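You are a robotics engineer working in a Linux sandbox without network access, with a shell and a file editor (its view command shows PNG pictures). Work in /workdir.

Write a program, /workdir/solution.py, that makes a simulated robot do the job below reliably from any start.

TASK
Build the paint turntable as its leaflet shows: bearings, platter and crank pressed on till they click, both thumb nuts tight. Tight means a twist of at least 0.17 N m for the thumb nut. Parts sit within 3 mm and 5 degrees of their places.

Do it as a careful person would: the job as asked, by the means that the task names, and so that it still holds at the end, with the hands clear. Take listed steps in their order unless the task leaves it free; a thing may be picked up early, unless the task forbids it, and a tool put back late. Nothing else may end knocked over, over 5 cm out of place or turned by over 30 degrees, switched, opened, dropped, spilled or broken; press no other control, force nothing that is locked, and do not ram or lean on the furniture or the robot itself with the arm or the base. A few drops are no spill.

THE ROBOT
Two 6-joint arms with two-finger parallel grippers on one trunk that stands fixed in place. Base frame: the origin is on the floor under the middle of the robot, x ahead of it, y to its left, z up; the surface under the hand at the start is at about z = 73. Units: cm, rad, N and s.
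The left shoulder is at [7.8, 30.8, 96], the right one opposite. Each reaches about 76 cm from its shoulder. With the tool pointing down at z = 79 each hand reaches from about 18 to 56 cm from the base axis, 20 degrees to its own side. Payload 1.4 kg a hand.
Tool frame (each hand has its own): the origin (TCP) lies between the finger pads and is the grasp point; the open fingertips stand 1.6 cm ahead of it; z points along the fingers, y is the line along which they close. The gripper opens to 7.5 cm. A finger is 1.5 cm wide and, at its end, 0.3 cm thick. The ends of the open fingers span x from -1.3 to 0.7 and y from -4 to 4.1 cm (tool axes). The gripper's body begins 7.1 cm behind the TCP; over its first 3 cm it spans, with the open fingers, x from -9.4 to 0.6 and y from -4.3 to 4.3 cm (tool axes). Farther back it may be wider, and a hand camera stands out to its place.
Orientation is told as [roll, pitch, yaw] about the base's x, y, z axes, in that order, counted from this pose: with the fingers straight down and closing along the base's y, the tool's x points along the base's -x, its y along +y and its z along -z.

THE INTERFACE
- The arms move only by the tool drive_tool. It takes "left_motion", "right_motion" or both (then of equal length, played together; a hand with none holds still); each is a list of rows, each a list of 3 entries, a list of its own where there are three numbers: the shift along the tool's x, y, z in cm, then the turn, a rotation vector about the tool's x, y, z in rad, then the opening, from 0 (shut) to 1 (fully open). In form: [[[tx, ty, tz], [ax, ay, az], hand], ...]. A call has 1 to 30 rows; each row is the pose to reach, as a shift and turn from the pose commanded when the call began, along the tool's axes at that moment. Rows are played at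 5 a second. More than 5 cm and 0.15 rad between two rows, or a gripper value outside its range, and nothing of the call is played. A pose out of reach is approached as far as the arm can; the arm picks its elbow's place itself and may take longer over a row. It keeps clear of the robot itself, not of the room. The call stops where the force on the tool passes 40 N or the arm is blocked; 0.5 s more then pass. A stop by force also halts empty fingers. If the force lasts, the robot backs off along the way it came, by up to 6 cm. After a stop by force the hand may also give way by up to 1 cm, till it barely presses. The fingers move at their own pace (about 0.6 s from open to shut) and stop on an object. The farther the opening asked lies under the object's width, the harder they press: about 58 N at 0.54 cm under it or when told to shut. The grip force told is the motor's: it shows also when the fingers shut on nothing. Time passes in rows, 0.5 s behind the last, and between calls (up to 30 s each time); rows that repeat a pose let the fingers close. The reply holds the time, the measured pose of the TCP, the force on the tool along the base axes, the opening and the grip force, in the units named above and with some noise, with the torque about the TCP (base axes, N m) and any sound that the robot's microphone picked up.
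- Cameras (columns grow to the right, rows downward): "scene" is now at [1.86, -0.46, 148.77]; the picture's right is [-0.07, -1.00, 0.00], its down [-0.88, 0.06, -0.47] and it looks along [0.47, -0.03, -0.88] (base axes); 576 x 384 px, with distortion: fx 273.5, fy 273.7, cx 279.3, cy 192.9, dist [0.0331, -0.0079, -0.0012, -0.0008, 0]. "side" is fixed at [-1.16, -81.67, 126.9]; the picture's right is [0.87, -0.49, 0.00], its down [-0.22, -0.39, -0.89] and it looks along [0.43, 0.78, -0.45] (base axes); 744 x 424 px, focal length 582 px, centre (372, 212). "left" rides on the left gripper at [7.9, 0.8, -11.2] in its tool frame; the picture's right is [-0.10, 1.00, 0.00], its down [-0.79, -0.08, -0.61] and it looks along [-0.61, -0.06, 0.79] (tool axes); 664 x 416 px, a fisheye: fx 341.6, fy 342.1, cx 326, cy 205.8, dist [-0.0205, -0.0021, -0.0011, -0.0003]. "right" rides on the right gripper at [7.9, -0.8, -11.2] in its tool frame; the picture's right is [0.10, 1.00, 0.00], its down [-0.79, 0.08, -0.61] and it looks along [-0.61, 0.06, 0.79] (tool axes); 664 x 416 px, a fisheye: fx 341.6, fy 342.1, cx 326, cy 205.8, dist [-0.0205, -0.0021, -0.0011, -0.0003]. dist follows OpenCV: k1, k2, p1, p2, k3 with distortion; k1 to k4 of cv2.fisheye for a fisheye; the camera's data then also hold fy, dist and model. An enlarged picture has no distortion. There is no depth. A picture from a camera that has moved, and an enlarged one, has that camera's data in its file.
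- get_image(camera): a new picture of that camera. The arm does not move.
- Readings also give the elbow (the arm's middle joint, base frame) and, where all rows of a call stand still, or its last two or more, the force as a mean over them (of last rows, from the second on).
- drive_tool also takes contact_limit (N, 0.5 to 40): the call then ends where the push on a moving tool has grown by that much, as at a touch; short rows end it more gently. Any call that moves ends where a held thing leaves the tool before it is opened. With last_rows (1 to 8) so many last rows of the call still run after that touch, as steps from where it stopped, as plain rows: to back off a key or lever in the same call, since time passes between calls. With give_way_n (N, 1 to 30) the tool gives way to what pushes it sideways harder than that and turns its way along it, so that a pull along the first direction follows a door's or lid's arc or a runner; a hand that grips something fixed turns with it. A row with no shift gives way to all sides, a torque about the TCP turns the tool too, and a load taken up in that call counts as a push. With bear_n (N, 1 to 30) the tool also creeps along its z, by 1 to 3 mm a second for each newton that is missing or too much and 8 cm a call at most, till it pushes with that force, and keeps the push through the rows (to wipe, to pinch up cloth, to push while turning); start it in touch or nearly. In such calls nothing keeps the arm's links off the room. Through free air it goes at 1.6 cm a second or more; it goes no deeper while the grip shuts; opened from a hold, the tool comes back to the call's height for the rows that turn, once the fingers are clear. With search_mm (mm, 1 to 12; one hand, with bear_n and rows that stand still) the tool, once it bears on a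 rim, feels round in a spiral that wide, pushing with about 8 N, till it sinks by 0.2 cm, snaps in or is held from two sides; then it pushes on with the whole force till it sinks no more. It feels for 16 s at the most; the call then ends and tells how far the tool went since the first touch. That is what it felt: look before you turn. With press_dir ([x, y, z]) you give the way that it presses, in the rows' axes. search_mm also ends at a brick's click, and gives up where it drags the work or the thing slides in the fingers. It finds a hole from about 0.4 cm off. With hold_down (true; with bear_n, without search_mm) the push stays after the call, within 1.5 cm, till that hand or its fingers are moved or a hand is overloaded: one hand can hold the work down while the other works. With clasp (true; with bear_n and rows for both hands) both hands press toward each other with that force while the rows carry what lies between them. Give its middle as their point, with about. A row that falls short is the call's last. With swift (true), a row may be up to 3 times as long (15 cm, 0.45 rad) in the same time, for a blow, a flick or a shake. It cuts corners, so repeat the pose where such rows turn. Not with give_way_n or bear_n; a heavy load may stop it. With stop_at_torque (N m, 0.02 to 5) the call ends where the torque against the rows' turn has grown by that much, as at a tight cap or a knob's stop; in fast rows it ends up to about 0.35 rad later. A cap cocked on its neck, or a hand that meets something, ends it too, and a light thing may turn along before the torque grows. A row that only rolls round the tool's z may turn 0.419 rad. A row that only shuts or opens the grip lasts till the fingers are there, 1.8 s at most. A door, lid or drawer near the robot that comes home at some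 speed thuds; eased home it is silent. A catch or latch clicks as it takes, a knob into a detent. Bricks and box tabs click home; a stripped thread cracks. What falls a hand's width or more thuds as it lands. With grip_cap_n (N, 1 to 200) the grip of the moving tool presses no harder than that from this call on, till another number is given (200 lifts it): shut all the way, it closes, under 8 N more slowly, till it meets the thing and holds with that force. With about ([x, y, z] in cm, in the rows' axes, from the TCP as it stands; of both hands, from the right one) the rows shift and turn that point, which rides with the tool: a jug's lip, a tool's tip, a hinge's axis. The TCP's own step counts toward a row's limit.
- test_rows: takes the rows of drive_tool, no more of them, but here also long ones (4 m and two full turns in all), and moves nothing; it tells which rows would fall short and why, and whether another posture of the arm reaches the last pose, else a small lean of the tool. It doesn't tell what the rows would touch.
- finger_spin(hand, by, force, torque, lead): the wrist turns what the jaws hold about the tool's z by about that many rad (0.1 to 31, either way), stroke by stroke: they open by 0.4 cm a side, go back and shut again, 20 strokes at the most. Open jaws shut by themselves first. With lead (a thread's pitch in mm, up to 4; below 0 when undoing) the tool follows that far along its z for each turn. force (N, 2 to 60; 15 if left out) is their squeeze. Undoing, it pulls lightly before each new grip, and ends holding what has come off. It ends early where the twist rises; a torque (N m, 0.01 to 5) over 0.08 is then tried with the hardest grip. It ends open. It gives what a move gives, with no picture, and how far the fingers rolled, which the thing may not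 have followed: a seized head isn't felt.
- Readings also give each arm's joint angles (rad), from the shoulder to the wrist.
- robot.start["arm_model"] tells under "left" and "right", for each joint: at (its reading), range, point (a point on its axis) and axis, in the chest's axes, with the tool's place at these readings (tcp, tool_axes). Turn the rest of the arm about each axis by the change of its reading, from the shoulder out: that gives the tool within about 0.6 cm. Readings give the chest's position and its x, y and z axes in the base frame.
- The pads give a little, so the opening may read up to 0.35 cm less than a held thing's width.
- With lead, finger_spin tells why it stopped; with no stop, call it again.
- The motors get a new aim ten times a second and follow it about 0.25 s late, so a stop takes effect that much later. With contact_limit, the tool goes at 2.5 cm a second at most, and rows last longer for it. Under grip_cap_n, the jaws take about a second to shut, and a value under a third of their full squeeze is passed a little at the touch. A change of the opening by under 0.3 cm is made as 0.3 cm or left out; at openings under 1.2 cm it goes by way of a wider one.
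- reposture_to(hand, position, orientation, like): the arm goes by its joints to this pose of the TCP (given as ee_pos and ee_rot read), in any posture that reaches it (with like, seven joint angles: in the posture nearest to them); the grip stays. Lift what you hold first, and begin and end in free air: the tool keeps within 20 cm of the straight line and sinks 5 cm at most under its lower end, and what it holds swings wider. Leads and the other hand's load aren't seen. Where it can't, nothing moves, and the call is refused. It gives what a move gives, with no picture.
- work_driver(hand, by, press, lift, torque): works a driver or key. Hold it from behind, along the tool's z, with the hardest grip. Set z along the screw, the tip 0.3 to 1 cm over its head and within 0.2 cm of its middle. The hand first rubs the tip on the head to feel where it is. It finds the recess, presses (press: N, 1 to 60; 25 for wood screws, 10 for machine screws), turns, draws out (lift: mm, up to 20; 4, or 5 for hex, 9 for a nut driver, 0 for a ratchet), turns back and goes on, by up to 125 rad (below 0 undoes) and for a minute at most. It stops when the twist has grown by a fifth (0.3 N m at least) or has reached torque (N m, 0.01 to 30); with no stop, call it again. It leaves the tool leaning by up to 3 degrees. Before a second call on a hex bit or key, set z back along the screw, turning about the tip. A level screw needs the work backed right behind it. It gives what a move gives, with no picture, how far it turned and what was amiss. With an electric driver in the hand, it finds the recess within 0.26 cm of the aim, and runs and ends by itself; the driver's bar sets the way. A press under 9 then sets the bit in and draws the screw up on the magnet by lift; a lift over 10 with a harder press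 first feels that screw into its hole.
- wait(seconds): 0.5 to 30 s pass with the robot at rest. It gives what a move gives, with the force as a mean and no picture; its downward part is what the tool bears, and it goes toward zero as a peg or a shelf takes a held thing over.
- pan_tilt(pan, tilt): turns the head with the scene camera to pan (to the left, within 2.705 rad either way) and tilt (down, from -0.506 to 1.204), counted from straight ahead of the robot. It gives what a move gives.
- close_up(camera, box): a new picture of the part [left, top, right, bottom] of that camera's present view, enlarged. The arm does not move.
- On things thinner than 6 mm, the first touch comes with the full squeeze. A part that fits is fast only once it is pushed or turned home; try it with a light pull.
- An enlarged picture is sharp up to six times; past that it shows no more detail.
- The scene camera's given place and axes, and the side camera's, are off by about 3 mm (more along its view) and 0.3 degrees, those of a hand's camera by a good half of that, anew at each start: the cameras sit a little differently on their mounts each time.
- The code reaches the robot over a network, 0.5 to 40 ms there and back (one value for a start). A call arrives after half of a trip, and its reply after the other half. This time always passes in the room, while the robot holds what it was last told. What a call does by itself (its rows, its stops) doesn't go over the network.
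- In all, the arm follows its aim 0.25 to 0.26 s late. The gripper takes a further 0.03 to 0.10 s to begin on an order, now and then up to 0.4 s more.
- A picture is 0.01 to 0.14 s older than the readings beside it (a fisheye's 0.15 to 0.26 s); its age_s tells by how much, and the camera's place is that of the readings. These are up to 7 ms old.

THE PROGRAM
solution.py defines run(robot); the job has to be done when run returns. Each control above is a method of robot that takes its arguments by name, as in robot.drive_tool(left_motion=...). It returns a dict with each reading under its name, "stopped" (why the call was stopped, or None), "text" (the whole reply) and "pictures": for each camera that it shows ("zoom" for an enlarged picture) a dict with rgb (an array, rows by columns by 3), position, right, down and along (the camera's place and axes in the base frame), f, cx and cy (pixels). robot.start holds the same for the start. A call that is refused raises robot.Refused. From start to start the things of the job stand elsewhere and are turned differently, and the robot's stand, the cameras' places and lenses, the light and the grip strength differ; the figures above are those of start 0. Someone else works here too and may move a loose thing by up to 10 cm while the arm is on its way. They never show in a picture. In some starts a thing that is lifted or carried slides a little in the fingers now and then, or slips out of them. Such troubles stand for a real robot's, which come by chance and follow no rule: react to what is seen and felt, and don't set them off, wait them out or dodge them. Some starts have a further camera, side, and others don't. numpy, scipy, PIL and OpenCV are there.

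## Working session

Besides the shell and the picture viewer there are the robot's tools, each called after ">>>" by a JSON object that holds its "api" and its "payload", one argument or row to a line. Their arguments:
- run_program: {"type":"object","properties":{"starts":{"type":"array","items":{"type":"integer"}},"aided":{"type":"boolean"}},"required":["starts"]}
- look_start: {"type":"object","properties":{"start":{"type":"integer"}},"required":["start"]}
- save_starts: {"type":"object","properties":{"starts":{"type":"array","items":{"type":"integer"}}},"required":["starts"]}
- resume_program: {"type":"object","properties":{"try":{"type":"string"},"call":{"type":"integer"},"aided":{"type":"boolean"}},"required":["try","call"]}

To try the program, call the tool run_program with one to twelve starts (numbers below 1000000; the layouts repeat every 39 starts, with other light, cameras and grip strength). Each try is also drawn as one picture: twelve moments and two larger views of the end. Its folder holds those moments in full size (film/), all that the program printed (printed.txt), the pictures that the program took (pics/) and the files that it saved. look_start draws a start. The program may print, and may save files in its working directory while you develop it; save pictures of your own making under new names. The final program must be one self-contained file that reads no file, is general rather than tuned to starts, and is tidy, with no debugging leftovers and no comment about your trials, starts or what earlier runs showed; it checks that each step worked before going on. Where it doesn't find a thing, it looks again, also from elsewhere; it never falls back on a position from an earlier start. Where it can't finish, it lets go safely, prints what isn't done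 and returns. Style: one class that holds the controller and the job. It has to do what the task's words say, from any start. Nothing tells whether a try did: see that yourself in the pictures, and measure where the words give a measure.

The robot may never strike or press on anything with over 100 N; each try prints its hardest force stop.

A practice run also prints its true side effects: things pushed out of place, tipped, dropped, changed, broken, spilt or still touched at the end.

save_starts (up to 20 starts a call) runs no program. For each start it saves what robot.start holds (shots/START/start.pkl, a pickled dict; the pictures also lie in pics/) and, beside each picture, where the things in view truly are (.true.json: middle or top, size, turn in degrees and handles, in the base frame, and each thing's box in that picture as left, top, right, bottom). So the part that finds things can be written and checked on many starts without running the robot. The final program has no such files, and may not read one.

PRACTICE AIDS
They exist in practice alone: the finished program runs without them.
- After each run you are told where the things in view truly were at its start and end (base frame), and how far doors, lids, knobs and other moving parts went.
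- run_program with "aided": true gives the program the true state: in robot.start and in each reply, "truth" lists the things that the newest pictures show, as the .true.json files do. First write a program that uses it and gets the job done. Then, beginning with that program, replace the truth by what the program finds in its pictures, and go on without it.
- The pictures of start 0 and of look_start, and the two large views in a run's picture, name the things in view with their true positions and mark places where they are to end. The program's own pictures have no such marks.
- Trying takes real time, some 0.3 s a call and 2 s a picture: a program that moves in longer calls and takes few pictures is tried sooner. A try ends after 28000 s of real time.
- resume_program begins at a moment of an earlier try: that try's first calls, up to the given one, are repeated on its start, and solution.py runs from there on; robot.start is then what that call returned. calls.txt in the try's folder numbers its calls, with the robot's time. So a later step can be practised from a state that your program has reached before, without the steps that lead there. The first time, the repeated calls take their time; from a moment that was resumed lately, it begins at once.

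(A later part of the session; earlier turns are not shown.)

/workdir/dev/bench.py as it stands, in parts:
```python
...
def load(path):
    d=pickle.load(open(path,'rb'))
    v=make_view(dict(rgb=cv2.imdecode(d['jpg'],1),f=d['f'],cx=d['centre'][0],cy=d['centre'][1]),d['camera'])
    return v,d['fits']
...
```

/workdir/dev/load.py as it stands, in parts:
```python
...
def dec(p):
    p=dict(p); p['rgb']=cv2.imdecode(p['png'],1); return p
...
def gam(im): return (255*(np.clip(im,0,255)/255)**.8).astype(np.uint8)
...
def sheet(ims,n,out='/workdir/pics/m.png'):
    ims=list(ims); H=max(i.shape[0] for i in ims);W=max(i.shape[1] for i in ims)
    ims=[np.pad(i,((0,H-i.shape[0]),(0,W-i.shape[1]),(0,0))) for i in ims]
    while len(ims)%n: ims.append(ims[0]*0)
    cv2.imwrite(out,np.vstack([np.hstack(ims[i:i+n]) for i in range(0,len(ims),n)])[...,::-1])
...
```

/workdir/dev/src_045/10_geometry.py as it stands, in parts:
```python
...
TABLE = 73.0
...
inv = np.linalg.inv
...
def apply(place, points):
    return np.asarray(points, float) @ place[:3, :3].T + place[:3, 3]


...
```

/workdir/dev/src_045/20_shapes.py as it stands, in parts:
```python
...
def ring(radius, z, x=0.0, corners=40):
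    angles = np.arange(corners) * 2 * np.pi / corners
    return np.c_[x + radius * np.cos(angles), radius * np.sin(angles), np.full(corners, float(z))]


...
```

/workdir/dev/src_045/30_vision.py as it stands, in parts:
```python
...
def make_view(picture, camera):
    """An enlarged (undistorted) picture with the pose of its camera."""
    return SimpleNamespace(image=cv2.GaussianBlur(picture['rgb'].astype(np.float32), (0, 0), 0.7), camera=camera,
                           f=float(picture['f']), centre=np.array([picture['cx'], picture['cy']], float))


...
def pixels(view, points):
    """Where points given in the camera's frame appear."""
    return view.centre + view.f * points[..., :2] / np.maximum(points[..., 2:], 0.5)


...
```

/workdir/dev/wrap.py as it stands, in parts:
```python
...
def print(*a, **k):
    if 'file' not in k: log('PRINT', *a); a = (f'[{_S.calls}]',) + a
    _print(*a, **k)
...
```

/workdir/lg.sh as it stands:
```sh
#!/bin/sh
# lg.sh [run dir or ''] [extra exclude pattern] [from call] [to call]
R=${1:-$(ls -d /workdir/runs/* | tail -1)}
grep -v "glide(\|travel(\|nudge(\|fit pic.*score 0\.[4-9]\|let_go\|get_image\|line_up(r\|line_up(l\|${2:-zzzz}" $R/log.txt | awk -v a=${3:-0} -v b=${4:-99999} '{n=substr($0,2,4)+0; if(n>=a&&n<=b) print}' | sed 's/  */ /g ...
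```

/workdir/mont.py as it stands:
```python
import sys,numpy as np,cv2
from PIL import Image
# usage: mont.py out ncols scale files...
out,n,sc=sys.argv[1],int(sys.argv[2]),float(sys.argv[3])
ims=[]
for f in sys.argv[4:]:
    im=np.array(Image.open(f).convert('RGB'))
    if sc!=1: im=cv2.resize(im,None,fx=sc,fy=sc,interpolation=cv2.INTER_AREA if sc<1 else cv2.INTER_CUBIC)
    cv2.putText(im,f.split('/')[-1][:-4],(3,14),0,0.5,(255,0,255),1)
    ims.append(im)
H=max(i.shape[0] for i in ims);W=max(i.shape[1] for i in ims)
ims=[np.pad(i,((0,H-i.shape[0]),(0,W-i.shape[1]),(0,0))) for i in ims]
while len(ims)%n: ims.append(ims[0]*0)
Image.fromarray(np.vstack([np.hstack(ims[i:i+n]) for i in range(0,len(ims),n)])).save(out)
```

>>> {"api": "run_program", "payload": {
  "starts": [21,60,99,138,177,109,35,0,3,12,7,26]
}}

```text
start 21: the program ran to its end; ended at 207 s after 187 calls; force stops 0; side effects: tt small is still touched; picture: runs/049_start21/film.png
truly, at the start (base frame, cm): turntable base middle [46.6, -5.8, 75.8], turned -107.0 degrees; blue gear middle [62.1, -35.5, 75.3], turned 152.0 degrees; yellow gear middle [51.6, -31.6, 74.7], turned -174.0 degrees; green gear middle [34.1, 5.1, 74.3], turned 48.0 degrees; spacer sleeve middle [36.9, -18.7, 74.0], turned -80.0 degrees; spacer sleeve middle [42.8, -28.7, 74.0], turned -48.0 degrees; clear cover middle [32.0, -9.3, 74.6], turned -90.0 degrees; ball bearing middle [37.4, -1.1, 73.4], turned -146.0 degrees; ball bearing middle [26.6, 7.1, 73.4], turned 79.0 degrees; ball bearing middle [57.8, 6.0, 73.4], turned -113.0 degrees; thumb nut middle [49.6, -22.1, 73.7], turned 50.0 degrees; thumb nut middle [29.5, -25.8, 73.7], turned 25.0 degrees; white platter middle [57.7, 15.2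, 74.0], turned 104.0 degrees; red crank middle [36.9, -31.5, 73.9], turned -155.0 degrees; blue pipe middle [36.5, -38.5, 78.1], turned 90.0 degrees; white pipe middle [41.5, -38.5, 78.1], turned 90.0 degrees
truly, at the end (base frame, cm): turntable base middle [46.6, -5.8, 75.8], turned -107.0 degrees; blue gear middle [62.1, -35.5, 75.3], turned 152.0 degrees; yellow gear middle [51.6, -31.6, 74.7], turned -174.0 degrees; green gear middle [40.0, 5.2, 80.0], turned 106.0 degrees; spacer sleeve middle [36.9, -18.7, 74.0], turned -80.0 degrees; spacer sleeve middle [42.8, -28.7, 74.0], turned -48.0 degrees; clear cover middle [32.0, -9.3, 74.6], turned -90.0 degrees; ball bearing middle [37.4, -1.1, 73.4], turned -146.0 degrees; ball bearing middle [26.6, 7.1, 73.4], turned 79.0 degrees; ball bearing middle [57.8, 6.0, 73.4], turned -113.0 degrees; thumb nut middle [49.6, -22.1, 73.7], turned 50.0 degrees; thumb nut middle [29.5, -25.8, 73.7], turned 25.0 degrees; white platter middle [57.7, 15.2, 74.0], turned 104.0 degrees; red crank middle [36.9, -31.5, 73.9], turned -155.0 degrees; blue valve middle [33.2, -55.6, 76.2], turned -145.0 degrees; orange valve middle [33.0, -62.8, 76.2], turned -110.0 degrees

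start 60: the program crashed; ended at 136 s after 112 calls; force stops 0; side effects: tt small is still touched; picture: runs/049_start60/film.png
truly, at the start (base frame, cm): turntable base middle [46.6, -5.8, 75.8], turned -107.0 degrees; blue gear middle [62.1, -35.5, 75.3], turned 152.0 degrees; yellow gear middle [51.6, -31.6, 74.7], turned -174.0 degrees; green gear middle [34.1, 5.1, 74.3], turned 48.0 degrees; spacer sleeve middle [36.9, -18.7, 74.0], turned -80.0 degrees; spacer sleeve middle [42.8, -28.7, 74.0], turned -48.0 degrees; clear cover middle [32.0, -9.3, 74.6], turned -90.0 degrees; ball bearing middle [37.4, -1.1, 73.4], turned -146.0 degrees; ball bearing middle [26.6, 7.1, 73.4], turned 79.0 degrees; ball bearing middle [57.8, 6.0, 73.4], turned -113.0 degrees; thumb nut middle [49.6, -22.1, 73.7], turned 50.0 degrees; thumb nut middle [29.5, -25.8, 73.7], turned 25.0 degrees; white platter middle [57.7, 15.2, 74.0], turned 104.0 degrees; red crank middle [36.9, -31.5, 73.9], turned -155.0 degrees; blue pipe middle [36.5, -38.5, 78.1], turned 90.0 degrees; white pipe middle [41.5, -38.5, 78.1], turned 90.0 degrees
truly, at the end (base frame, cm): turntable base middle [46.6, -5.8, 75.8], turned -107.0 degrees; blue gear middle [62.1, -35.5, 75.3], turned 152.0 degrees; yellow gear middle [51.6, -31.6, 74.7], turned -174.0 degrees; green gear middle [41.8, 7.7, 80.3], turned 106.0 degrees; spacer sleeve middle [36.9, -18.7, 74.0], turned -80.0 degrees; spacer sleeve middle [42.8, -28.7, 74.0], turned -48.0 degrees; clear cover middle [32.0, -9.3, 74.6], turned -90.0 degrees; ball bearing middle [37.4, -1.1, 73.4], turned -146.0 degrees; ball bearing middle [26.6, 7.1, 73.4], turned 79.0 degrees; ball bearing middle [57.8, 6.0, 73.4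], turned -113.0 degrees; thumb nut middle [49.6, -22.1, 73.7], turned 50.0 degrees; thumb nut middle [29.5, -25.8, 73.7], turned 25.0 degrees; white platter middle [57.7, 15.2, 74.0], turned 104.0 degrees; red crank middle [36.9, -31.5, 73.9], turned -155.0 degrees; blue valve middle [33.2, -55.6, 76.2], turned -145.0 degrees; orange valve middle [33.0, -62.8, 76.2], turned -110.0 degrees
Traceback (most recent call last):
  File "solution.py", line 2188, in run
    b.rise(arm); b.see_grip(arm, b.look(arm, apply(b.tool_of(arm) @ arm.grip, gear.kind.middle), 3.6), 1)
                 ~~~~~~~~~~^^^^^^^^^^^^^^^^^^^^^^^^^^^^^^^^^^^^^^^^^^^^^^^^^^^^^^^^^^^^^^^^^^^^^^^^^^^^^^
  File "solution.py", line 1437, in see_grip
    raise Setback(f'the {kind.name} is not seen in the hand')
<run_path>.Setback: the green gear is not seen in the hand

start 99: the program crashed; ended at 133 s after 108 calls; force stops 0; side effects: tt small is still touched; picture: runs/049_start99/film.png
truly, at the start (base frame, cm): turntable base middle [46.6, -5.8, 75.8], turned -107.0 degrees; blue gear middle [62.1, -35.5, 75.3], turned 152.0 degrees; yellow gear middle [51.6, -31.6, 74.7], turned -174.0 degrees; green gear middle [34.1, 5.1, 74.3], turned 48.0 degrees; spacer sleeve middle [36.9, -18.7, 74.0], turned -80.0 degrees; spacer sleeve middle [42.8, -28.7, 74.0], turned -48.0 degrees; clear cover middle [32.0, -9.3, 74.6], turned -90.0 degrees; ball bearing middle [37.4, -1.1, 73.4], turned -146.0 degrees; ball bearing middle [26.6, 7.1, 73.4], turned 79.0 degrees; ball bearing middle [57.8, 6.0, 73.4], turned -113.0 degrees; thumb nut middle [49.6, -22.1, 73.7], turned 50.0 degrees; thumb nut middle [29.5, -25.8, 73.7], turned 25.0 degrees; white platter middle [57.7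, 15.2, 74.0], turned 104.0 degrees; red crank middle [36.9, -31.5, 73.9], turned -155.0 degrees; blue pipe middle [36.5, -38.5, 78.1], turned 90.0 degrees; blue valve middle [33.2, -55.6, 76.2], turned -145.0 degrees
truly, at the end (base frame, cm): turntable base middle [46.6, -5.8, 75.8], turned -107.0 degrees; blue gear middle [62.1, -35.5, 75.3], turned 152.0 degrees; yellow gear middle [51.6, -31.6, 74.7], turned -174.0 degrees; green gear middle [41.5, 6.8, 80.4], turned 97.0 degrees; spacer sleeve middle [36.9, -18.7, 74.0], turned -80.0 degrees; spacer sleeve middle [42.8, -28.7, 74.0], turned -48.0 degrees; clear cover middle [32.0, -9.3, 74.6], turned -90.0 degrees; ball bearing middle [37.4, -1.1, 73.4], turned -146.0 degrees; ball bearing middle [26.6, 7.1, 73.4], turned 79.0 degrees; ball bearing middle [57.8, 6.0, 73.4], turned -113.0 degrees; thumb nut middle [49.6, -22.1, 73.7], turned 50.0 degrees; thumb nut middle [29.5, -25.8, 73.7], turned 25.0 degrees; white platter middle [57.7, 15.2, 74.0], turned 104.0 degrees; red crank middle [36.9, -31.5, 73.9], turned -155.0 degrees; blue valve middle [33.2, -55.6, 76.2], turned -145.0 degrees; orange valve middle [33.0, -62.8, 76.2], turned -110.0 degrees
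Traceback (most recent call last):
  File "solution.py", line 2188, in run
    b.rise(arm); b.see_grip(arm, b.look(arm, apply(b.tool_of(arm) @ arm.grip, gear.kind.middle), 3.6), 1)
                 ~~~~~~~~~~^^^^^^^^^^^^^^^^^^^^^^^^^^^^^^^^^^^^^^^^^^^^^^^^^^^^^^^^^^^^^^^^^^^^^^^^^^^^^^
  File "solution.py", line 1437, in see_grip
    raise Setback(f'the {kind.name} is not seen in the hand')
<run_path>.Setback: the green gear is not seen in the hand

start 138: the program crashed; ended at 130 s after 105 calls; force stops 0; side effects: tt small is still touched; picture: runs/049_start138/film.png
truly, at the start (base frame, cm): turntable base middle [46.6, -5.8, 75.8], turned -107.0 degrees; blue gear middle [62.1, -35.5, 75.3], turned 152.0 degrees; yellow gear middle [51.6, -31.6, 74.7], turned -174.0 degrees; green gear middle [34.1, 5.1, 74.3], turned 48.0 degrees; spacer sleeve middle [36.9, -18.7, 74.0], turned -80.0 degrees; spacer sleeve middle [42.8, -28.7, 74.0], turned -48.0 degrees; clear cover middle [32.0, -9.3, 74.6], turned -90.0 degrees; ball bearing middle [37.4, -1.1, 73.4], turned -146.0 degrees; ball bearing middle [26.6, 7.1, 73.4], turned 79.0 degrees; ball bearing middle [57.8, 6.0, 73.4], turned -113.0 degrees; thumb nut middle [49.6, -22.1, 73.7], turned 50.0 degrees; thumb nut middle [29.5, -25.8, 73.7], turned 25.0 degrees; white platter middle [57.7, 15.2, 74.0], turned 104.0 degrees; red crank middle [36.9, -31.5, 73.9], turned -155.0 degrees; blue valve middle [33.2, -55.6, 76.2], turned -145.0 degrees; stop cap middle [34.5, -49.0, 74.5], turned 90.0 degrees
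truly, at the end (base frame, cm): turntable base middle [46.6, -5.8, 75.8], turned -107.0 degrees; blue gear middle [62.1, -35.5, 75.3], turned 152.0 degrees; yellow gear middle [51.6, -31.6, 74.7], turned -174.0 degrees; green gear middle [41.7, 7.6, 80.2], turned 98.0 degrees; spacer sleeve middle [36.9, -18.7, 74.0], turned -80.0 degrees; spacer sleeve middle [42.8, -28.7, 74.0], turned -48.0 degrees; clear cover middle [32.0, -9.3, 74.6], turned -90.0 degrees; ball bearing middle [37.4, -1.1, 73.4], turned -146.0 degrees; ball bearing middle [26.6, 7.1, 73.4], turned 79.0 degrees; ball bearing middle [57.8, 6.0, 73.4], turned -113.0 degrees; thumb nut middle [49.6, -22.1, 73.7], turned 50.0 degrees; thumb nut middle [29.5, -25.8, 73.7], turned 25.0 degrees; white platter middle [57.7, 15.2, 74.0], turned 104.0 degrees; red crank middle [36.9, -31.5, 73.9], turned -155.0 degrees; blue valve middle [33.2, -55.6, 76.2], turned -145.0 degrees; orange valve middle [33.0, -62.8, 76.2], turned -110.0 degrees
Traceback (most recent call last):
  File "solution.py", line 2188, in run
    b.rise(arm); b.see_grip(arm, b.look(arm, apply(b.tool_of(arm) @ arm.grip, gear.kind.middle), 3.6), 1)
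                 ~~~~~~~~~~^^^^^^^^^^^^^^^^^^^^^^^^^^^^^^^^^^^^^^^^^^^^^^^^^^^^^^^^^^^^^^^^^^^^^^^^^^^^^^
  File "solution.py", line 1437, in see_grip
    raise Setback(f'the {kind.name} is not seen in the hand')
<run_path>.Setback: the green gear is not seen in the hand

start 177: the program ran to its end; ended at 207 s after 184 calls; force stops 0; side effects: tt small is still touched; picture: runs/049_start177/film.png
truly, at the start (base frame, cm): turntable base middle [46.6, -5.8, 75.8], turned -107.0 degrees; blue gear middle [62.1, -35.5, 75.3], turned 152.0 degrees; yellow gear middle [51.6, -31.6, 74.7], turned -174.0 degrees; green gear middle [34.1, 5.1, 74.3], turned 48.0 degrees; spacer sleeve middle [36.9, -18.7, 74.0], turned -80.0 degrees; spacer sleeve middle [42.8, -28.7, 74.0], turned -48.0 degrees; clear cover middle [32.0, -9.2, 74.6], turned -90.0 degrees; ball bearing middle [37.4, -1.1, 73.4], turned -146.0 degrees; ball bearing middle [26.6, 7.1, 73.4], turned 79.0 degrees; ball bearing middle [57.8, 6.0, 73.4], turned -113.0 degrees; thumb nut middle [49.6, -22.1, 73.7], turned 50.0 degrees; thumb nut middle [29.5, -25.8, 73.7], turned 25.0 degrees; white platter middle [57.7, 15.2, 74.0], turned 104.0 degrees; red crank middle [36.9, -31.5, 73.9], turned -155.0 degrees; blue pipe middle [36.5, -38.5, 78.1], turned 90.0 degrees; blue valve middle [33.2, -55.6, 76.2], turned -145.0 degrees
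truly, at the end (base frame, cm): turntable base middle [46.6, -5.8, 75.8], turned -107.0 degrees; blue gear middle [62.1, -35.5, 75.3], turned 152.0 degrees; yellow gear middle [51.6, -31.6, 74.7], turned -174.0 degrees; green gear middle [40.1, 5.2, 80.2], turned 106.0 degrees; spacer sleeve middle [36.9, -18.7, 74.0], turned -80.0 degrees; spacer sleeve middle [42.8, -28.7, 74.0], turned -48.0 degrees; clear cover middle [32.0, -9.2, 74.6], turned -90.0 degrees; ball bearing middle [37.4, -1.1, 73.4], turned -146.0 degrees; ball bearing middle [26.6, 7.1, 73.4], turned 79.0 degrees; ball bearing middle [57.8, 6.0, 73.4], turned -113.0 degrees; thumb nut middle [49.6, -22.1, 73.7], turned 50.0 degrees; thumb nut middle [29.5, -25.8, 73.7], turned 25.0 degrees; white platter middle [57.7, 15.2, 74.0], turned 104.0 degrees; red crank middle [36.9, -31.5, 73.9], turned -155.0 degrees; blue valve middle [33.2, -55.6, 76.2], turned -145.0 degrees; orange valve middle [33.1, -62.8, 76.2], turned -110.0 degrees

start 109: the program ran to its end; ended at 17 s after 24 calls; force stops 0; side effects: none; picture: runs/049_start109/film.png
truly, at the start (base frame, cm): turntable base middle [48.5, -4.3, 75.8], turned -90.0 degrees; blue gear middle [63.7, -28.6, 75.3], turned -76.0 degrees; yellow gear middle [58.0, -20.7, 74.7], turned 98.0 degrees; green gear middle [43.3, -21.8, 75.3], turned 71.0 degrees; spacer sleeve middle [49.4, 15.2, 74.0], turned -123.0 degrees; spacer sleeve middle [31.0, 10.1, 74.0], turned 71.0 degrees; clear cover middle [37.0, -4.3, 74.6], turned -90.0 degrees; ball bearing middle [35.8, 11.9, 73.4], turned -44.0 degrees; ball bearing middle [54.6, 0.9, 73.4], turned -165.0 degrees; ball bearing middle [41.6, 15.9, 73.4], turned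 136.0 degrees; thumb nut middle [52.2, 10.6, 73.7], turned -104.0 degrees; thumb nut middle [56.5, -6.6, 73.7], turned -94.0 degrees; white platter middle [60.2, 16.8, 74.0], turned 172.0 degrees; red crank middle [42.8, -2.4, 73.9], turned 106.0 degrees; blue pipe middle [41.5, -33.5, 78.1], turned 90.0 degrees; white pipe middle [46.5, -33.5, 78.1], turned 90.0 degrees
truly, at the end (base frame, cm): turntable base middle [48.5, -4.3, 75.8], turned -90.0 degrees; blue gear middle [63.7, -28.6, 75.3], turned -76.0 degrees; yellow gear middle [58.0, -20.7, 74.7], turned 98.0 degrees; green gear middle [43.3, -21.8, 75.3], turned 71.0 degrees; spacer sleeve middle [49.4, 15.2, 74.0], turned -123.0 degrees; spacer sleeve middle [31.0, 10.1, 74.0], turned 71.0 degrees; clear cover middle [37.0, -4.3, 74.6], turned -90.0 degrees; ball bearing middle [35.8, 11.9, 73.4], turned -44.0 degrees; ball bearing middle [54.6, 0.9, 73.4], turned -165.0 degrees; ball bearing middle [41.6, 15.9, 73.4], turned 136.0 degrees; thumb nut middle [52.2, 10.6, 73.7], turned -104.0 degrees; thumb nut middle [56.5, -6.6, 73.7], turned -94.0 degrees; white platter middle [60.2, 16.8, 74.0], turned 172.0 degrees; red crank middle [42.8, -2.4, 73.9], turned 106.0 degrees; orange valve middle [38.0, -57.8, 76.2], turned -110.0 degrees; blue valve middle [38.2, -50.6, 76.2], turned -145.0 degrees

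start 35: the program ran to its end; ended at 84 s after 77 calls; force stops 0; side effects: none; picture: runs/049_start35/film.png
truly, at the start (base frame, cm): turntable base middle [49.2, -17.8, 75.8], turned 115.0 degrees; blue gear middle [62.0, -14.0, 76.0], turned -90.0 degrees; yellow gear middle [46.9, 5.1, 74.7], turned -171.0 degrees; green gear middle [62.6, -34.8, 75.3], turned 179.0 degrees; spacer sleeve middle [39.5, 0.7, 74.0], turned 0.0 degrees; spacer sleeve middle [59.0, 9.8, 74.0], turned -62.0 degrees; clear cover middle [37.0, -14.3, 74.6], turned -90.0 degrees; ball bearing middle [32.4, -4.4, 73.4], turned 172.0 degrees; ball bearing middle [44.0, -2.3, 73.4], turned -22.0 degrees; ball bearing middle [63.3, 3.0, 73.4], turned 7.0 degrees; thumb nut middle [66.2, -26.7, 73.7], turned 72.0 degrees; thumb nut middle [53.8, -1.8, 73.7], turned 98.0 degrees; white platter middle [34.4, 9.1, 74.0], turned -18.0 degrees; red crank middle [56.3, -35.4, 73.9], turned -47.0 degrees; blue pipe middle [41.5, -43.5, 78.1], turned 90.0 degrees; white pipe middle [46.5, -43.5, 78.1], turned 90.0 degrees
truly, at the end (base frame, cm): turntable base middle [49.2, -17.8, 75.8], turned 115.0 degrees; blue gear middle [62.0, -14.0, 76.0], turned -90.0 degrees; yellow gear middle [46.9, 5.1, 74.7], turned -171.0 degrees; green gear middle [62.6, -34.8, 75.3], turned 179.0 degrees; spacer sleeve middle [39.5, 0.7, 74.0], turned 0.0 degrees; spacer sleeve middle [59.0, 9.8, 74.0], turned -62.0 degrees; clear cover middle [37.0, -14.3, 74.6], turned -90.0 degrees; ball bearing middle [32.4, -4.4, 73.4], turned 172.0 degrees; ball bearing middle [44.0, -2.3, 73.4], turned -22.0 degrees; ball bearing middle [63.3, 3.0, 73.4], turned 7.0 degrees; thumb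 nut middle [66.2, -26.7, 73.7], turned 72.0 degrees; thumb nut middle [53.8, -1.8, 73.7], turned 98.0 degrees; white platter middle [34.4, 9.1, 74.0], turned -18.0 degrees; red crank middle [56.3, -35.4, 73.9], turned -47.0 degrees; blue valve middle [38.2, -60.6, 76.2], turned -145.0 degrees; stop cap middle [39.5, -54.0, 74.5], turned 90.0 degrees

start 0: the program ran to its end; ended at 84 s after 77 calls; force stops 0; side effects: none; picture: runs/049_start0/film.png
truly, at the start (base frame, cm): turntable base middle [36.1, -17.4, 75.8], turned -84.0 degrees; blue gear middle [52.0, -14.0, 76.0], turned -90.0 degrees; yellow gear middle [56.5, -7.1, 74.6], turned -90.0 degrees; green gear middle [34.0, 0.7, 75.6], turned -62.0 degrees; spacer sleeve middle [48.1, 0.5, 74.0], turned 150.0 degrees; spacer sleeve middle [22.4, -0.8, 74.0], turned -1.0 degrees; clear cover middle [27.0, -14.3, 74.6], turned -90.0 degrees; ball bearing middle [43.8, -16.2, 73.4], turned 126.0 degrees; ball bearing middle [55.0, 1.2, 73.4], turned -111.0 degrees; ball bearing middle [34.6, 0.5, 73.4], turned -21.0 degrees; thumb nut middle [44.1, -36.2, 73.7], turned -132.0 degrees; thumb nut middle [54.0, -27.1, 73.7], turned 63.0 degrees; white platter middle [44.6, 8.0, 74.0], turned -165.0 degrees; red crank middle [40.9, 0.3, 73.9], turned 71.0 degrees; blue pipe middle [31.5, -43.5, 78.1], turned 90.0 degrees; white pipe middle [36.5, -43.5, 78.1], turned 90.0 degrees
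truly, at the end (base frame, cm): turntable base middle [36.1, -17.4, 75.8], turned -84.0 degrees; blue gear middle [52.0, -14.0, 76.0], turned -90.0 degrees; yellow gear middle [56.5, -7.1, 74.6], turned -90.0 degrees; green gear middle [34.0, 0.7, 75.6], turned -62.0 degrees; spacer sleeve middle [48.1, 0.5, 74.0], turned 150.0 degrees; spacer sleeve middle [22.4, -0.8, 74.0], turned -1.0 degrees; clear cover middle [27.0, -14.3, 74.6], turned -90.0 degrees; ball bearing middle [43.8, -16.2, 73.4], turned 126.0 degrees; ball bearing middle [55.0, 1.2, 73.4], turned -111.0 degrees; ball bearing middle [34.6, 0.5, 73.4], turned -21.0 degrees; thumb nut middle [44.1, -36.2, 73.7], turned -132.0 degrees; thumb nut middle [54.0, -27.1, 73.7], turned 63.0 degrees; white platter middle [44.6, 8.0, 74.0], turned -165.0 degrees; red crank middle [40.9, 0.3, 73.9], turned 71.0 degrees; blue valve middle [28.2, -60.6, 76.2], turned -145.0 degrees; stop cap middle [29.5, -54.0, 74.5], turned 90.0 degrees

start 3: the program ran to its end; ended at 87 s after 81 calls; force stops 0; side effects: none; picture: runs/049_start3/film.png
truly, at the start (base frame, cm): turntable base middle [46.4, -12.9, 75.8], turned -88.0 degrees; blue gear middle [58.2, -7.2, 75.5], turned -128.0 degrees; yellow gear middle [29.2, -22.1, 74.7], turned -61.0 degrees; green gear middle [57.2, 1.9, 75.3], turned -126.0 degrees; spacer sleeve middle [68.3, 11.4, 74.0], turned -156.0 degrees; spacer sleeve middle [59.7, 9.2, 74.0], turned -19.0 degrees; clear cover middle [37.0, -14.3, 74.6], turned -90.0 degrees; ball bearing middle [65.0, 2.5, 73.4], turned -13.0 degrees; ball bearing middle [56.4, -7.1, 73.4], turned -139.0 degrees; ball bearing middle [33.0, -0.5, 73.4], turned 152.0 degrees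; thumb nut middle [47.5, -34.8, 73.7], turned -41.0 degrees; thumb nut middle [56.0, -15.4, 73.7], turned 114.0 degrees; white platter middle [42.3, 5.8, 74.0], turned -116.0 degrees; red crank middle [57.2, -28.9, 73.9], turned -57.0 degrees; blue pipe middle [41.5, -43.5, 78.1], turned 90.0 degrees; white pipe middle [46.5, -43.5, 78.1], turned 90.0 degrees
truly, at the end (base frame, cm): turntable base middle [46.4, -12.9, 75.8], turned -88.0 degrees; blue gear middle [58.2, -7.2, 75.5], turned -128.0 degrees; yellow gear middle [29.2, -22.1, 74.7], turned -61.0 degrees; green gear middle [57.2, 1.9, 75.3], turned -126.0 degrees; spacer sleeve middle [68.3, 11.4, 74.0], turned -156.0 degrees; spacer sleeve middle [59.7, 9.2, 74.0], turned -19.0 degrees; clear cover middle [37.0, -14.3, 74.6], turned -90.0 degrees; ball bearing middle [65.0, 2.5, 73.4], turned -13.0 degrees; ball bearing middle [56.4, -7.1, 73.4], turned -139.0 degrees; ball bearing middle [33.0, -0.5, 73.4], turned 152.0 degrees; thumb nut middle [47.5, -34.8, 73.7], turned -41.0 degrees; thumb nut middle [56.0, -15.4, 73.7], turned 114.0 degrees; white platter middle [42.3, 5.8, 74.0], turned -116.0 degrees; red crank middle [57.2, -28.9, 73.9], turned -57.0 degrees; blue valve middle [38.2, -60.6, 76.2], turned -145.0 degrees; stop cap middle [39.5, -54.0, 74.5], turned 90.0 degrees

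start 12: the program ran to its end; ended at 87 s after 80 calls; force stops 0; side effects: none; picture: runs/049_start12/film.png
truly, at the start (base frame, cm): turntable base middle [36.6, -10.3, 75.8], turned -84.0 degrees; blue gear middle [52.0, -9.0, 76.0], turned -90.0 degrees; yellow gear middle [47.4, -27.5, 74.7], turned -9.0 degrees; green gear middle [37.5, -27.9, 75.3], turned 158.0 degrees; spacer sleeve middle [51.9, 18.3, 74.0], turned 34.0 degrees; spacer sleeve middle [59.4, 4.9, 74.0], turned -28.0 degrees; clear cover middle [26.9, -8.5, 74.6], turned -89.0 degrees; ball bearing middle [33.9, 11.6, 73.4], turned 151.0 degrees; ball bearing middle [21.7, 7.3, 73.4], turned -113.0 degrees; ball bearing middle [21.2, -2.5, 73.4], turned -124.0 degrees; thumb nut middle [28.0, 10.8, 73.7], turned 15.0 degrees; thumb nut middle [43.5, -17.4, 73.7], turned 87.0 degrees; white platter middle [46.8, 10.8, 74.0], turned 134.0 degrees; red crank middle [46.1, 2.3, 73.9], turned -174.0 degrees; blue pipe middle [31.5, -38.5, 78.1], turned 90.0 degrees; white pipe middle [36.5, -38.5, 78.1], turned 90.0 degrees
truly, at the end (base frame, cm): turntable base middle [36.6, -10.3, 75.8], turned -84.0 degrees; blue gear middle [52.0, -9.0, 76.0], turned -90.0 degrees; yellow gear middle [47.4, -27.5, 74.7], turned -9.0 degrees; green gear middle [37.5, -27.9, 75.3], turned 158.0 degrees; spacer sleeve middle [51.9, 18.3, 74.0], turned 34.0 degrees; spacer sleeve middle [59.4, 4.9, 74.0], turned -28.0 degrees; clear cover middle [26.9, -8.5, 74.6], turned -89.0 degrees; ball bearing middle [33.9, 11.6, 73.4], turned 151.0 degrees; ball bearing middle [21.7, 7.3, 73.4], turned -113.0 degrees; ball bearing middle [21.2, -2.5, 73.4], turned -124.0 degrees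; thumb nut middle [28.0, 10.8, 73.7], turned 15.0 degrees; thumb nut middle [43.5, -17.4, 73.7], turned 87.0 degrees; white platter middle [46.8, 10.8, 74.0], turned 134.0 degrees; red crank middle [46.1, 2.3, 73.9], turned -174.0 degrees; blue valve middle [28.2, -55.6, 76.2], turned -145.0 degrees; orange valve middle [28.0, -62.8, 76.2], turned -110.0 degrees

start 7: the program ran to its end; ended at 87 s after 79 calls; force stops 0; side effects: none; picture: runs/049_start7/film.png
truly, at the start (base frame, cm): turntable base middle [38.5, -12.3, 75.8], turned -91.0 degrees; blue gear middle [47.1, -21.3, 75.3], turned 150.0 degrees; yellow gear middle [35.6, 9.8, 74.7], turned 8.0 degrees; green gear middle [30.5, -29.2, 75.3], turned -7.0 degrees; spacer sleeve middle [38.5, 2.4, 74.0], turned -60.0 degrees; spacer sleeve middle [27.1, 2.3, 74.0], turned 114.0 degrees; clear cover middle [27.0, -14.3, 74.6], turned -90.0 degrees; ball bearing middle [27.1, 7.8, 73.4], turned -138.0 degrees; ball bearing middle [31.4, -3.6, 73.4], turned 24.0 degrees; ball bearing middle [33.7, 3.6, 73.4], turned 40.0 degrees; thumb nut middle [21.5, -10.3, 73.7], turned 71.0 degrees; thumb nut middle [47.1, -31.0, 73.7], turned -54.0 degrees; white platter middle [48.8, 6.8, 74.0], turned 88.0 degrees; red crank middle [53.3, -30.8, 73.9], turned -67.0 degrees; blue pipe middle [31.5, -43.5, 78.1], turned 90.0 degrees; white pipe middle [36.5, -43.5, 78.1], turned 90.0 degrees
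truly, at the end (base frame, cm): turntable base middle [38.5, -12.3, 75.8], turned -91.0 degrees; blue gear middle [47.1, -21.3, 75.3], turned 150.0 degrees; yellow gear middle [35.6, 9.8, 74.7], turned 8.0 degrees; green gear middle [30.5, -29.2, 75.3], turned -7.0 degrees; spacer sleeve middle [38.5, 2.4, 74.0], turned -60.0 degrees; spacer sleeve middle [27.1, 2.3, 74.0], turned 114.0 degrees; clear cover middle [27.0, -14.3, 74.6], turned -90.0 degrees; ball bearing middle [27.1, 7.8, 73.4], turned -138.0 degrees; ball bearing middle [31.4, -3.6, 73.4], turned 24.0 degrees; ball bearing middle [33.7, 3.6, 73.4], turned 40.0 degrees; thumb nut middle [21.5, -10.3, 73.7], turned 71.0 degrees; thumb nut middle [47.1, -31.0, 73.7], turned -54.0 degrees; white platter middle [48.8, 6.8, 74.0], turned 88.0 degrees; red crank middle [53.3, -30.8, 73.9], turned -67.0 degrees; blue valve middle [28.2, -60.6, 76.2], turned -145.0 degrees; stop cap middle [29.5, -54.0, 74.5], turned 90.0 degrees

start 26: the program ran to its end; ended at 84 s after 79 calls; force stops 0; side effects: none; picture: runs/049_start26/film.png
truly, at the start (base frame, cm): turntable base middle [37.0, -0.3, 75.8], turned 89.0 degrees; blue gear middle [40.6, -20.2, 75.3], turned 177.0 degrees; yellow gear middle [50.1, 16.8, 74.7], turned -168.0 degrees; green gear middle [38.2, -27.0, 75.3], turned -79.0 degrees; spacer sleeve middle [20.5, 21.7, 74.0], turned -171.0 degrees; spacer sleeve middle [35.0, 20.8, 74.0], turned 83.0 degrees; clear cover middle [27.0, -4.3, 74.6], turned -90.0 degrees; ball bearing middle [37.4, 15.9, 73.4], turned 156.0 degrees; ball bearing middle [44.3, 3.0, 73.4], turned 13.0 degrees; ball bearing middle [49.2, 9.0, 73.4], turned -126.0 degrees;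 thumb nut middle [20.8, -15.7, 73.7], turned -67.0 degrees; thumb nut middle [33.0, -18.0, 73.7], turned -67.0 degrees; white platter middle [27.3, 12.2, 74.0], turned 22.0 degrees; red crank middle [53.9, -23.3, 73.9], turned -176.0 degrees; blue pipe middle [31.5, -33.5, 78.1], turned 90.0 degrees; white pipe middle [36.5, -33.5, 78.1], turned 90.0 degrees
truly, at the end (base frame, cm): turntable base middle [37.0, -0.3, 75.8], turned 89.0 degrees; blue gear middle [40.6, -20.2, 75.3], turned 177.0 degrees; yellow gear middle [50.1, 16.8, 74.7], turned -168.0 degrees; green gear middle [38.2, -27.0, 75.3], turned -79.0 degrees; spacer sleeve middle [20.5, 21.7, 74.0], turned -171.0 degrees; spacer sleeve middle [35.0, 20.8, 74.0], turned 83.0 degrees; clear cover middle [27.0, -4.3, 74.6], turned -90.0 degrees; ball bearing middle [37.4, 15.9, 73.4], turned 156.0 degrees; ball bearing middle [44.3, 3.0, 73.4], turned 13.0 degrees; ball bearing middle [49.2, 9.0, 73.4], turned -126.0 degrees; thumb nut middle [20.8, -15.7, 73.7], turned -67.0 degrees; thumb nut middle [33.0, -18.0, 73.7], turned -67.0 degrees; white platter middle [27.3, 12.2, 74.0], turned 22.0 degrees; red crank middle [53.9, -23.3, 73.9], turned -176.0 degrees; orange valve middle [28.0, -57.8, 76.2], turned -110.0 degrees; blue valve middle [28.2, -50.6, 76.2], turned -145.0 degrees
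```

```bash
cd /workdir; for s in 21 177 60 99 138; do echo == $s; grep -E "TRACK|RELEASED|REGRIP|lost" runs/049_start$s/log.txt; done; ./lg.sh runs/049_start60 | tail -22 | cut -c1-200
```

```text
== 21
[ 100  121.3] RELEASED [39.85  5.33 74.24] lean 41 toward -119
[ 103  123.5] TRACK [39.82  5.37 74.27] lean 41 toward -120 teeth -30
[ 106  126.1] TRACK [39.82  5.38 74.26] lean 41 toward -120 teeth -30
[ 109  128.7] TRACK [39.82  5.38 74.26] lean 41 toward -120 teeth -30
[ 112  131.3] TRACK [39.82  5.38 74.28] lean 41 toward -120 teeth -30
[ 114  134.0] REGRIP 3.04
[ 123  145.0] RELEASED [39.73  5.41 74.21] lean 41 toward -120
[ 126  147.1] TRACK [39.7   5.4  74.28] lean 41 toward -120 teeth -30
[ 129  149.7] TRACK [39.72  5.41 74.29] lean 41 toward -120 teeth -30
[ 132  152.3] TRACK [39.72  5.41 74.28] lean 41 toward -120 teeth -30
[ 135  154.9] TRACK [39.73  5.4  74.29] lean 41 toward -120 teeth -30
[ 137  157.6] REGRIP 3.04
[ 146  167.8] RELEASED [39.72  5.53 74.21] lean 41 toward -120
[ 149  170.0] TRACK [39.72  5.56 74.29] lean 41 toward -120 teeth -30
[ 152  172.6] TRACK [39.72  5.56 74.28] lean 41 toward -120 teeth -30
[ 155  175.2] TRACK [39.72  5.56 74.28] lean 41 toward -120 teeth -30
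[ 158  177.8] TRACK [39.73  5.57 74.28] lean 41 toward -120 teeth -30
[ 160  180.5] REGRIP 3.04
[ 169  190.7] RELEASED [39.75  5.51 74.23] lean 41 toward -120
[ 173  193.8] TRACK [39.73  5.48 74.28] lean 41 toward -120 teeth -30
[ 176  196.4] TRACK [39.74  5.47 74.26] lean 41 toward -121 teeth -30
[ 179  199.0] TRACK [39.75  5.48 74.28] lean 41 toward -120 teeth -30
[ 182  201.6] TRACK [39.75  5.48 74.27] lean 41 toward -120 teeth -30
[ 184  204.3] REGRIP 3.04
== 177
[  98  121.4] RELEASED [39.73  5.34 74.24] lean 40 toward -119
[ 101  123.6] TRACK [39.72  5.36 74.32] lean 41 toward -120 teeth -4
[ 104  126.2] TRACK [39.73  5.36 74.33] lean 41 toward -120 teeth -4
[ 107  128.9] TRACK [39.74  5.38 74.32] lean 41 toward -120 teeth -4
[ 110  131.5] TRACK [39.74  5.38 74.32] lean 41 toward -120 teeth -4
[ 112  134.3] REGRIP 3.03
[ 121  144.5] RELEASED [39.69  5.36 74.25] lean 41 toward -121
[ 124  146.7] TRACK [39.73  5.4  74.34] lean 41 toward -120 teeth -4
[ 127  149.3] TRACK [39.73  5.4  74.34] lean 41 toward -120 teeth -4
[ 130  152.0] TRACK [39.73  5.41 74.33] lean 41 toward -120 teeth -4
[ 133  154.6] TRACK [39.71  5.4  74.32] lean 41 toward -120 teeth -4
[ 135  157.4] REGRIP 3.03
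[ 144  168.2] RELEASED [39.82  5.33 74.32] lean 41 toward -120
[ 147  170.4] TRACK [39.86  5.38 74.32] lean 41 toward -120 teeth -4
[ 150  173.0] TRACK [39.87  5.39 74.31] lean 41 toward -120 teeth -4
[ 153  175.6] TRACK [39.85  5.39 74.32] lean 41 toward -120 teeth -4
[ 156  178.3] TRACK [39.85  5.4  74.3 ] lean 41 toward -120 teeth -4
[ 158  181.0] REGRIP 3.03
[ 167  191.1] RELEASED [39.69  5.39 74.28] lean 42 toward -120
[ 170  193.3] TRACK [39.68  5.42 74.32] lean 41 toward -120 teeth -5
[ 173  195.9] TRACK [39.68  5.42 74.31] lean 41 toward -120 teeth -5
[ 176  198.5] TRACK [39.69  5.42 74.3 ] lean 41 toward -120 teeth -5
[ 179  201.2] TRACK [39.68  5.42 74.31] lean 41 toward -120 teeth -5
[ 181  204.1] REGRIP 3.03
== 60
[ 104  128.5] RELEASED [39.86  5.41 74.25] lean 36 toward -120
[ 107  130.7] lost
[ 109  133.4] REGRIP 2.98
== 99
[ 100  124.8] RELEASED [39.75  5.29 74.29] lean 37 toward -118
[ 103  127.0] lost
[ 105  129.7] REGRIP 2.86
== 138
[  97  122.3] RELEASED [39.74  5.46 74.31] lean 40 toward -119
[ 100  124.5] lost
[ 102  127.2] REGRIP 2.98
[80 88.0] =survey missing base [46.1 -6.41 74.6 ] -106.5
[80 88.0] CHECKPOINT 80
[80 88.0] pick(left green gear c10.3 w3.2 o5.0 tilt52 at [34.49 2.56 75.28] lean 114)
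[88 105.3] close_in(left, [33.59 3.65 74.38], 0.20)
[93 110.8] lower(left, 0.32) tcp [33.23 4.41 75.13] w 5.0 F [-2.7, 0.9, 3.6]
[93 110.8] =close_in w 5.0 F [-2.7, 0.9, 3.6] d(mm) [-0.61 -0.2 -0.45]
[98 115.9] plan_put_down(left, None) -> [40.47 5.78 75.18] w 3.02 F [0.0, 1.0, -4.3]
[101 124.9] lower(left, 0.77, 1) tcp [40.1 5.83 74.85] w 3.02 F [-2.2, -0.1, 3.8] part [-10.48 -9.14 -1.71] lean 35.9 hd 73.7
[104 128.5] RELEASED [39.86 5.41 74.25] lean 36 toward -120
[107 130.7] fit pic107 score 0.08 n 263 d(mm) [-0.82 9.42 -5.22] (deg) [-2.28 -3.65 0.05] at [40.84 7.15 73.1 ] lean 33.6
[107 130.7] lost
[109 133.4] REGRIP 2.98
[112 136.2] fit pic112 score 0.05 n 166 d(mm) [0.63 5.04 -1.09] (deg) [-1.73 -1.44 0.52] at [40.61 6.66 78.53] lean 34.1
[112 136.2] fit pic112 score 0.08 n 159 d(mm) [0.81 3.44 2.07] (deg) [-0.67 -3.95 -0.62] at [40.47 6.38 78.7 ] lean 35.1
[112 136.2] Traceback (most recent call last):
 File "solution.py", line 2188, in run
 b.rise(arm); b.see_grip(arm, b.look(arm, apply(b.tool_of(arm) @ arm.grip, gear.kind.middle), 3.6), 1)
 ~~~~~~~~~~^^^^^^^^^^^^^^^^^^^^^^^^^^^^^^^^^^^^^^^^^^^^^^^^^^^^^^^^^^^^^^^^^^^^^^^^^^^^^^
 File "solution.py", line 1437, in see_grip
 raise Setback(f'the {kind.name} is not seen in the hand')
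<run_path>.Setback: the green gear is not seen in the hand
```

```bash
cd /workdir; R=runs/049_start; ls ${R}60/v*.jpg | tail -6; python mont.py pics/m.png 4 0.55 $(ls ${R}60/v*.jpg | tail -4) $(ls ${R}99/v*.jpg | tail -4) $(ls ${R}138/v*.jpg | tail -4); grep -E "fit pic" ${R}60/log.txt | tail -7 | cut -c1-180;  grep -E "fit pic" ${R}138/log.txt | tail -7 | cut -c1-180
```

```text
runs/049_start60/v057.jpg
runs/049_start60/v084.jpg
runs/049_start60/v087.jpg
runs/049_start60/v098.jpg
runs/049_start60/v107.jpg
runs/049_start60/v112.jpg
[  57   72.6]  fit pic57 score 0.66 n 553 d(mm) [-0.28 -0.03 -0.3 ] (deg) [-0.15  0.32  0.03] at [47.9  -6.01 74.57] lean 0.4
[  84  100.3]  fit pic84 score 0.55 n 230 d(mm) [ 4.08 -1.18  1.23] (deg) [-1.27  0.43  0.32] at [34.09  2.47 75.12] lean 113.1
[  87  103.6]  fit pic87 score 0.48 n 249 d(mm) [ 0.14  0.02 -0.14] (deg) [-0.08  0.06 -0.06] at [34.08  2.45 75.12] lean 113.0
[  98  115.9]  fit pic98 score 0.41 n 171 d(mm) [0.12 1.35 0.69] (deg) [ 0.54 -0.68 -2.36] at [34.25  2.43 81.12] lean 114.0
[ 107  130.7] fit pic107 score 0.08 n 263 d(mm) [-0.82  9.42 -5.22] (deg) [-2.28 -3.65  0.05] at [40.84  7.15 73.1 ] lean 33.6
[ 112  136.2] fit pic112 score 0.05 n 166 d(mm) [ 0.63  5.04 -1.09] (deg) [-1.73 -1.44  0.52] at [40.61  6.66 78.53] lean 34.1
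[ 112  136.2] fit pic112 score 0.08 n 159 d(mm) [0.81 3.44 2.07] (deg) [-0.67 -3.95 -0.62] at [40.47  6.38 78.7 ] lean 35.1
[  55   72.3]  fit pic55 score 0.63 n 547 d(mm) [ 0.7  -0.13 -1.09] (deg) [-0.22 -0.19 -0.08] at [47.42 -5.81 74.49] lean 0.3
[  82  100.7]  fit pic82 score 0.52 n 226 d(mm) [ 5.27 -1.06  1.61] (deg) [-0.99  0.66 -0.12] at [34.03  2.8  75.1 ] lean 113.1
[  85  103.7]  fit pic85 score 0.46 n 250 d(mm) [0.75 0.25 0.33] (deg) [-0.23  0.08 -0.09] at [33.95  2.81 75.11] lean 112.9
[  91  110.5]  fit pic91 score 0.44 n 172 d(mm) [ 0.07  0.66 -0.8 ] (deg) [ 0.48 -0.28  0.23] at [34.09  2.84 80.83] lean 113.7
[ 100  124.5] fit pic100 score 0.07 n 254 d(mm) [-7.35  2.   -6.09] (deg) [-0.53  1.96 -2.46] at [39.88  7.2  72.78] lean 40.1
[ 105  130.0] fit pic105 score 0.07 n 166 d(mm) [-1.61  3.   -0.72] (deg) [-1.72  2.8   0.83] at [40.05  6.78 78.57] lean 38.9
[ 105  130.0] fit pic105 score 0.11 n 232 d(mm) [-5.48  6.5  -5.98] (deg) [-22.75  -2.88   1.57] at [40.02  7.5  78.41] lean 17.8
```

View /workdir/pics/m.png

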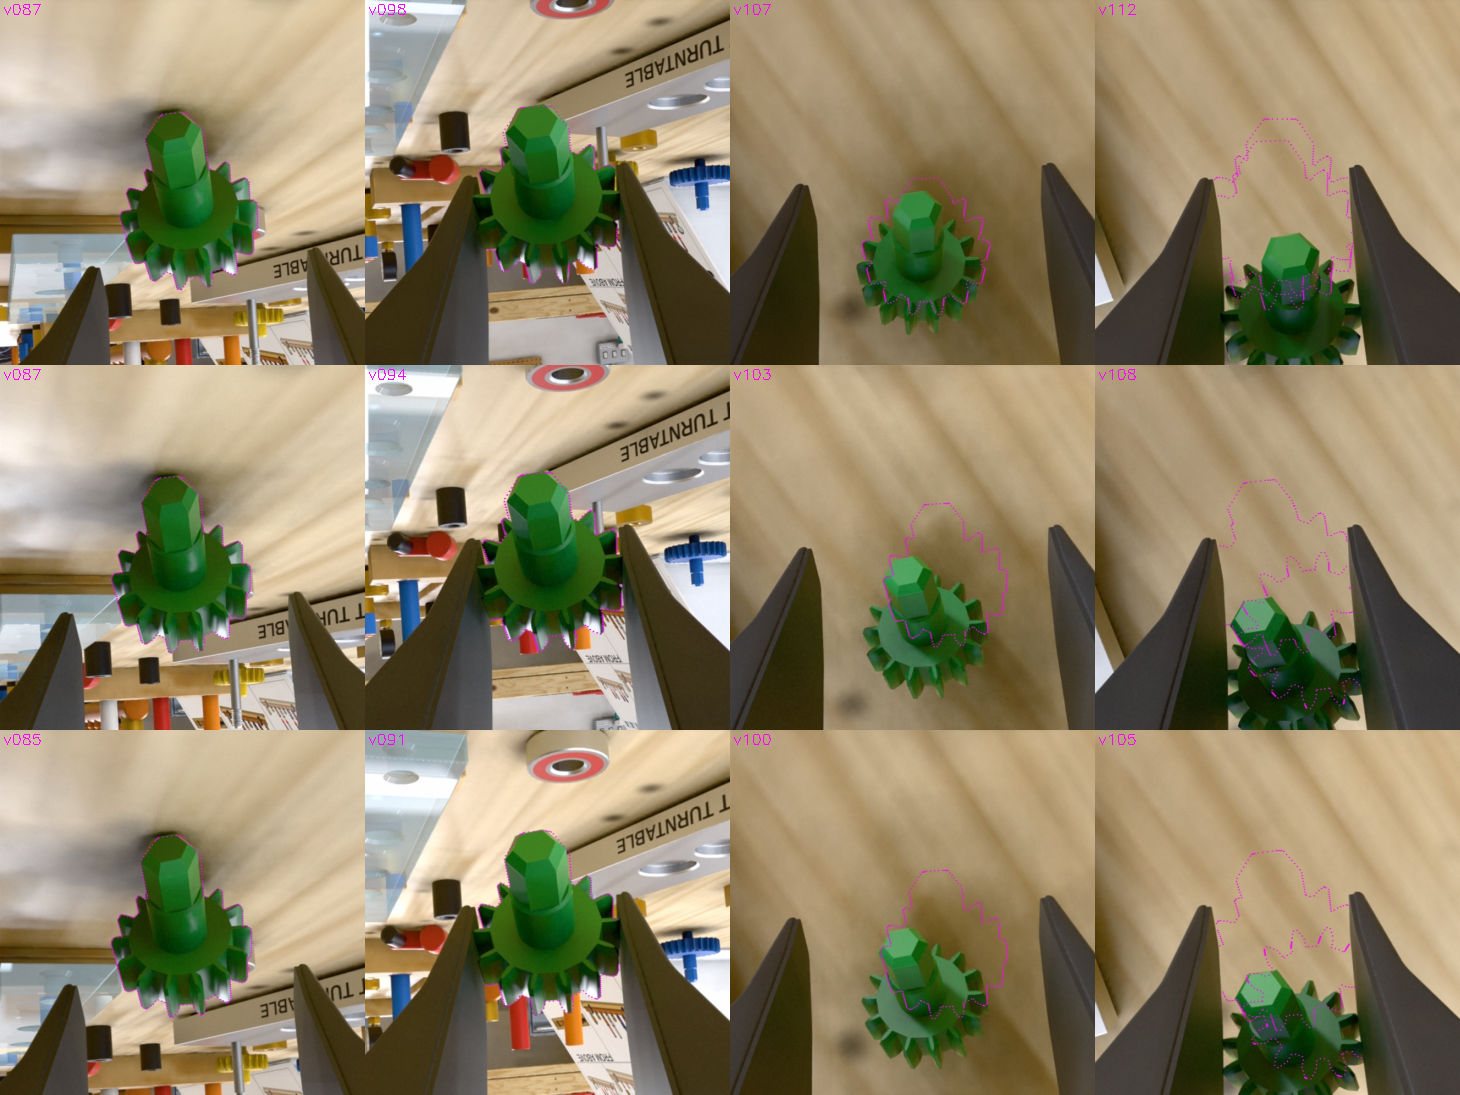

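```bash
cd /workdir; cat > dev/t56.py <<'EOF'
exec(open('/workdir/dev/load.py').read())
def join(views, f):
    first = SimpleNamespace(camera=views[len(views) // 2].camera, f=f, centre=np.zeros(2))
    def marks(view):
        return pixels(view, apply(inv(view.camera), ring(10, TABLE, 45, corners=4))).astype(np.float32)
    warps = [cv2.getPerspectiveTransform(marks(view), marks(first)) for view in views]
    corners = np.vstack([cv2.perspectiveTransform(np.array([[[0, 0], [1, 0], [0, 1], [1, 1.0]]]) * view.image.shape[1::-1], warp)[0] for view, warp in zip(views, warps)])
    low, high = np.clip([corners.min(0), corners.max(0)], -1.4 * f, 1.4 * f)
    size = tuple(int(extent) for extent in high - low)
    total = np.zeros(size[::-1] + (4,), np.float32)
    for view, warp in zip(views, warps):
        rows, columns = (np.minimum(np.arange(n), np.arange(n)[::-1]) for n in view.image.shape[:2])
        weight = np.outer(rows, columns)[..., None].astype(np.float32) ** 2
        total += cv2.warpPerspective(np.dstack([view.image * weight, weight]), np.c_[np.eye(3, 2), np.r_[-low, 1]] @ warp, size)
    return SimpleNamespace(image=total[..., :3] / np.maximum(total[..., 3:], 1e-3), camera=first.camera, f=f, centre=-low)
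def pano(s, tag, f=650):
    ps = [dec(p) for p in pickle.load(open(f'runs/049_start{s}/{tag}.pkl', 'rb'))]
    return join([make_view(p, p['camera']) for p in ps], f), ps
if __name__ == '__main__':
    v, ps = pano(sys.argv[1], sys.argv[2])
    print(v.image.shape, [(p['rgb'].shape, round(p['f'])) for p in ps[:3]])
    sheet([cv2.resize(gam(v.image)[::-1, ::-1], None, fx=.7, fy=.7, interpolation=cv2.INTER_AREA)], 1)
EOF
python dev/t56.py 109 raw
```

```text
(1135, 1819, 3) [((664, 664, 3), 611), ((664, 664, 3), 981), ((664, 664, 3), 600)]
```

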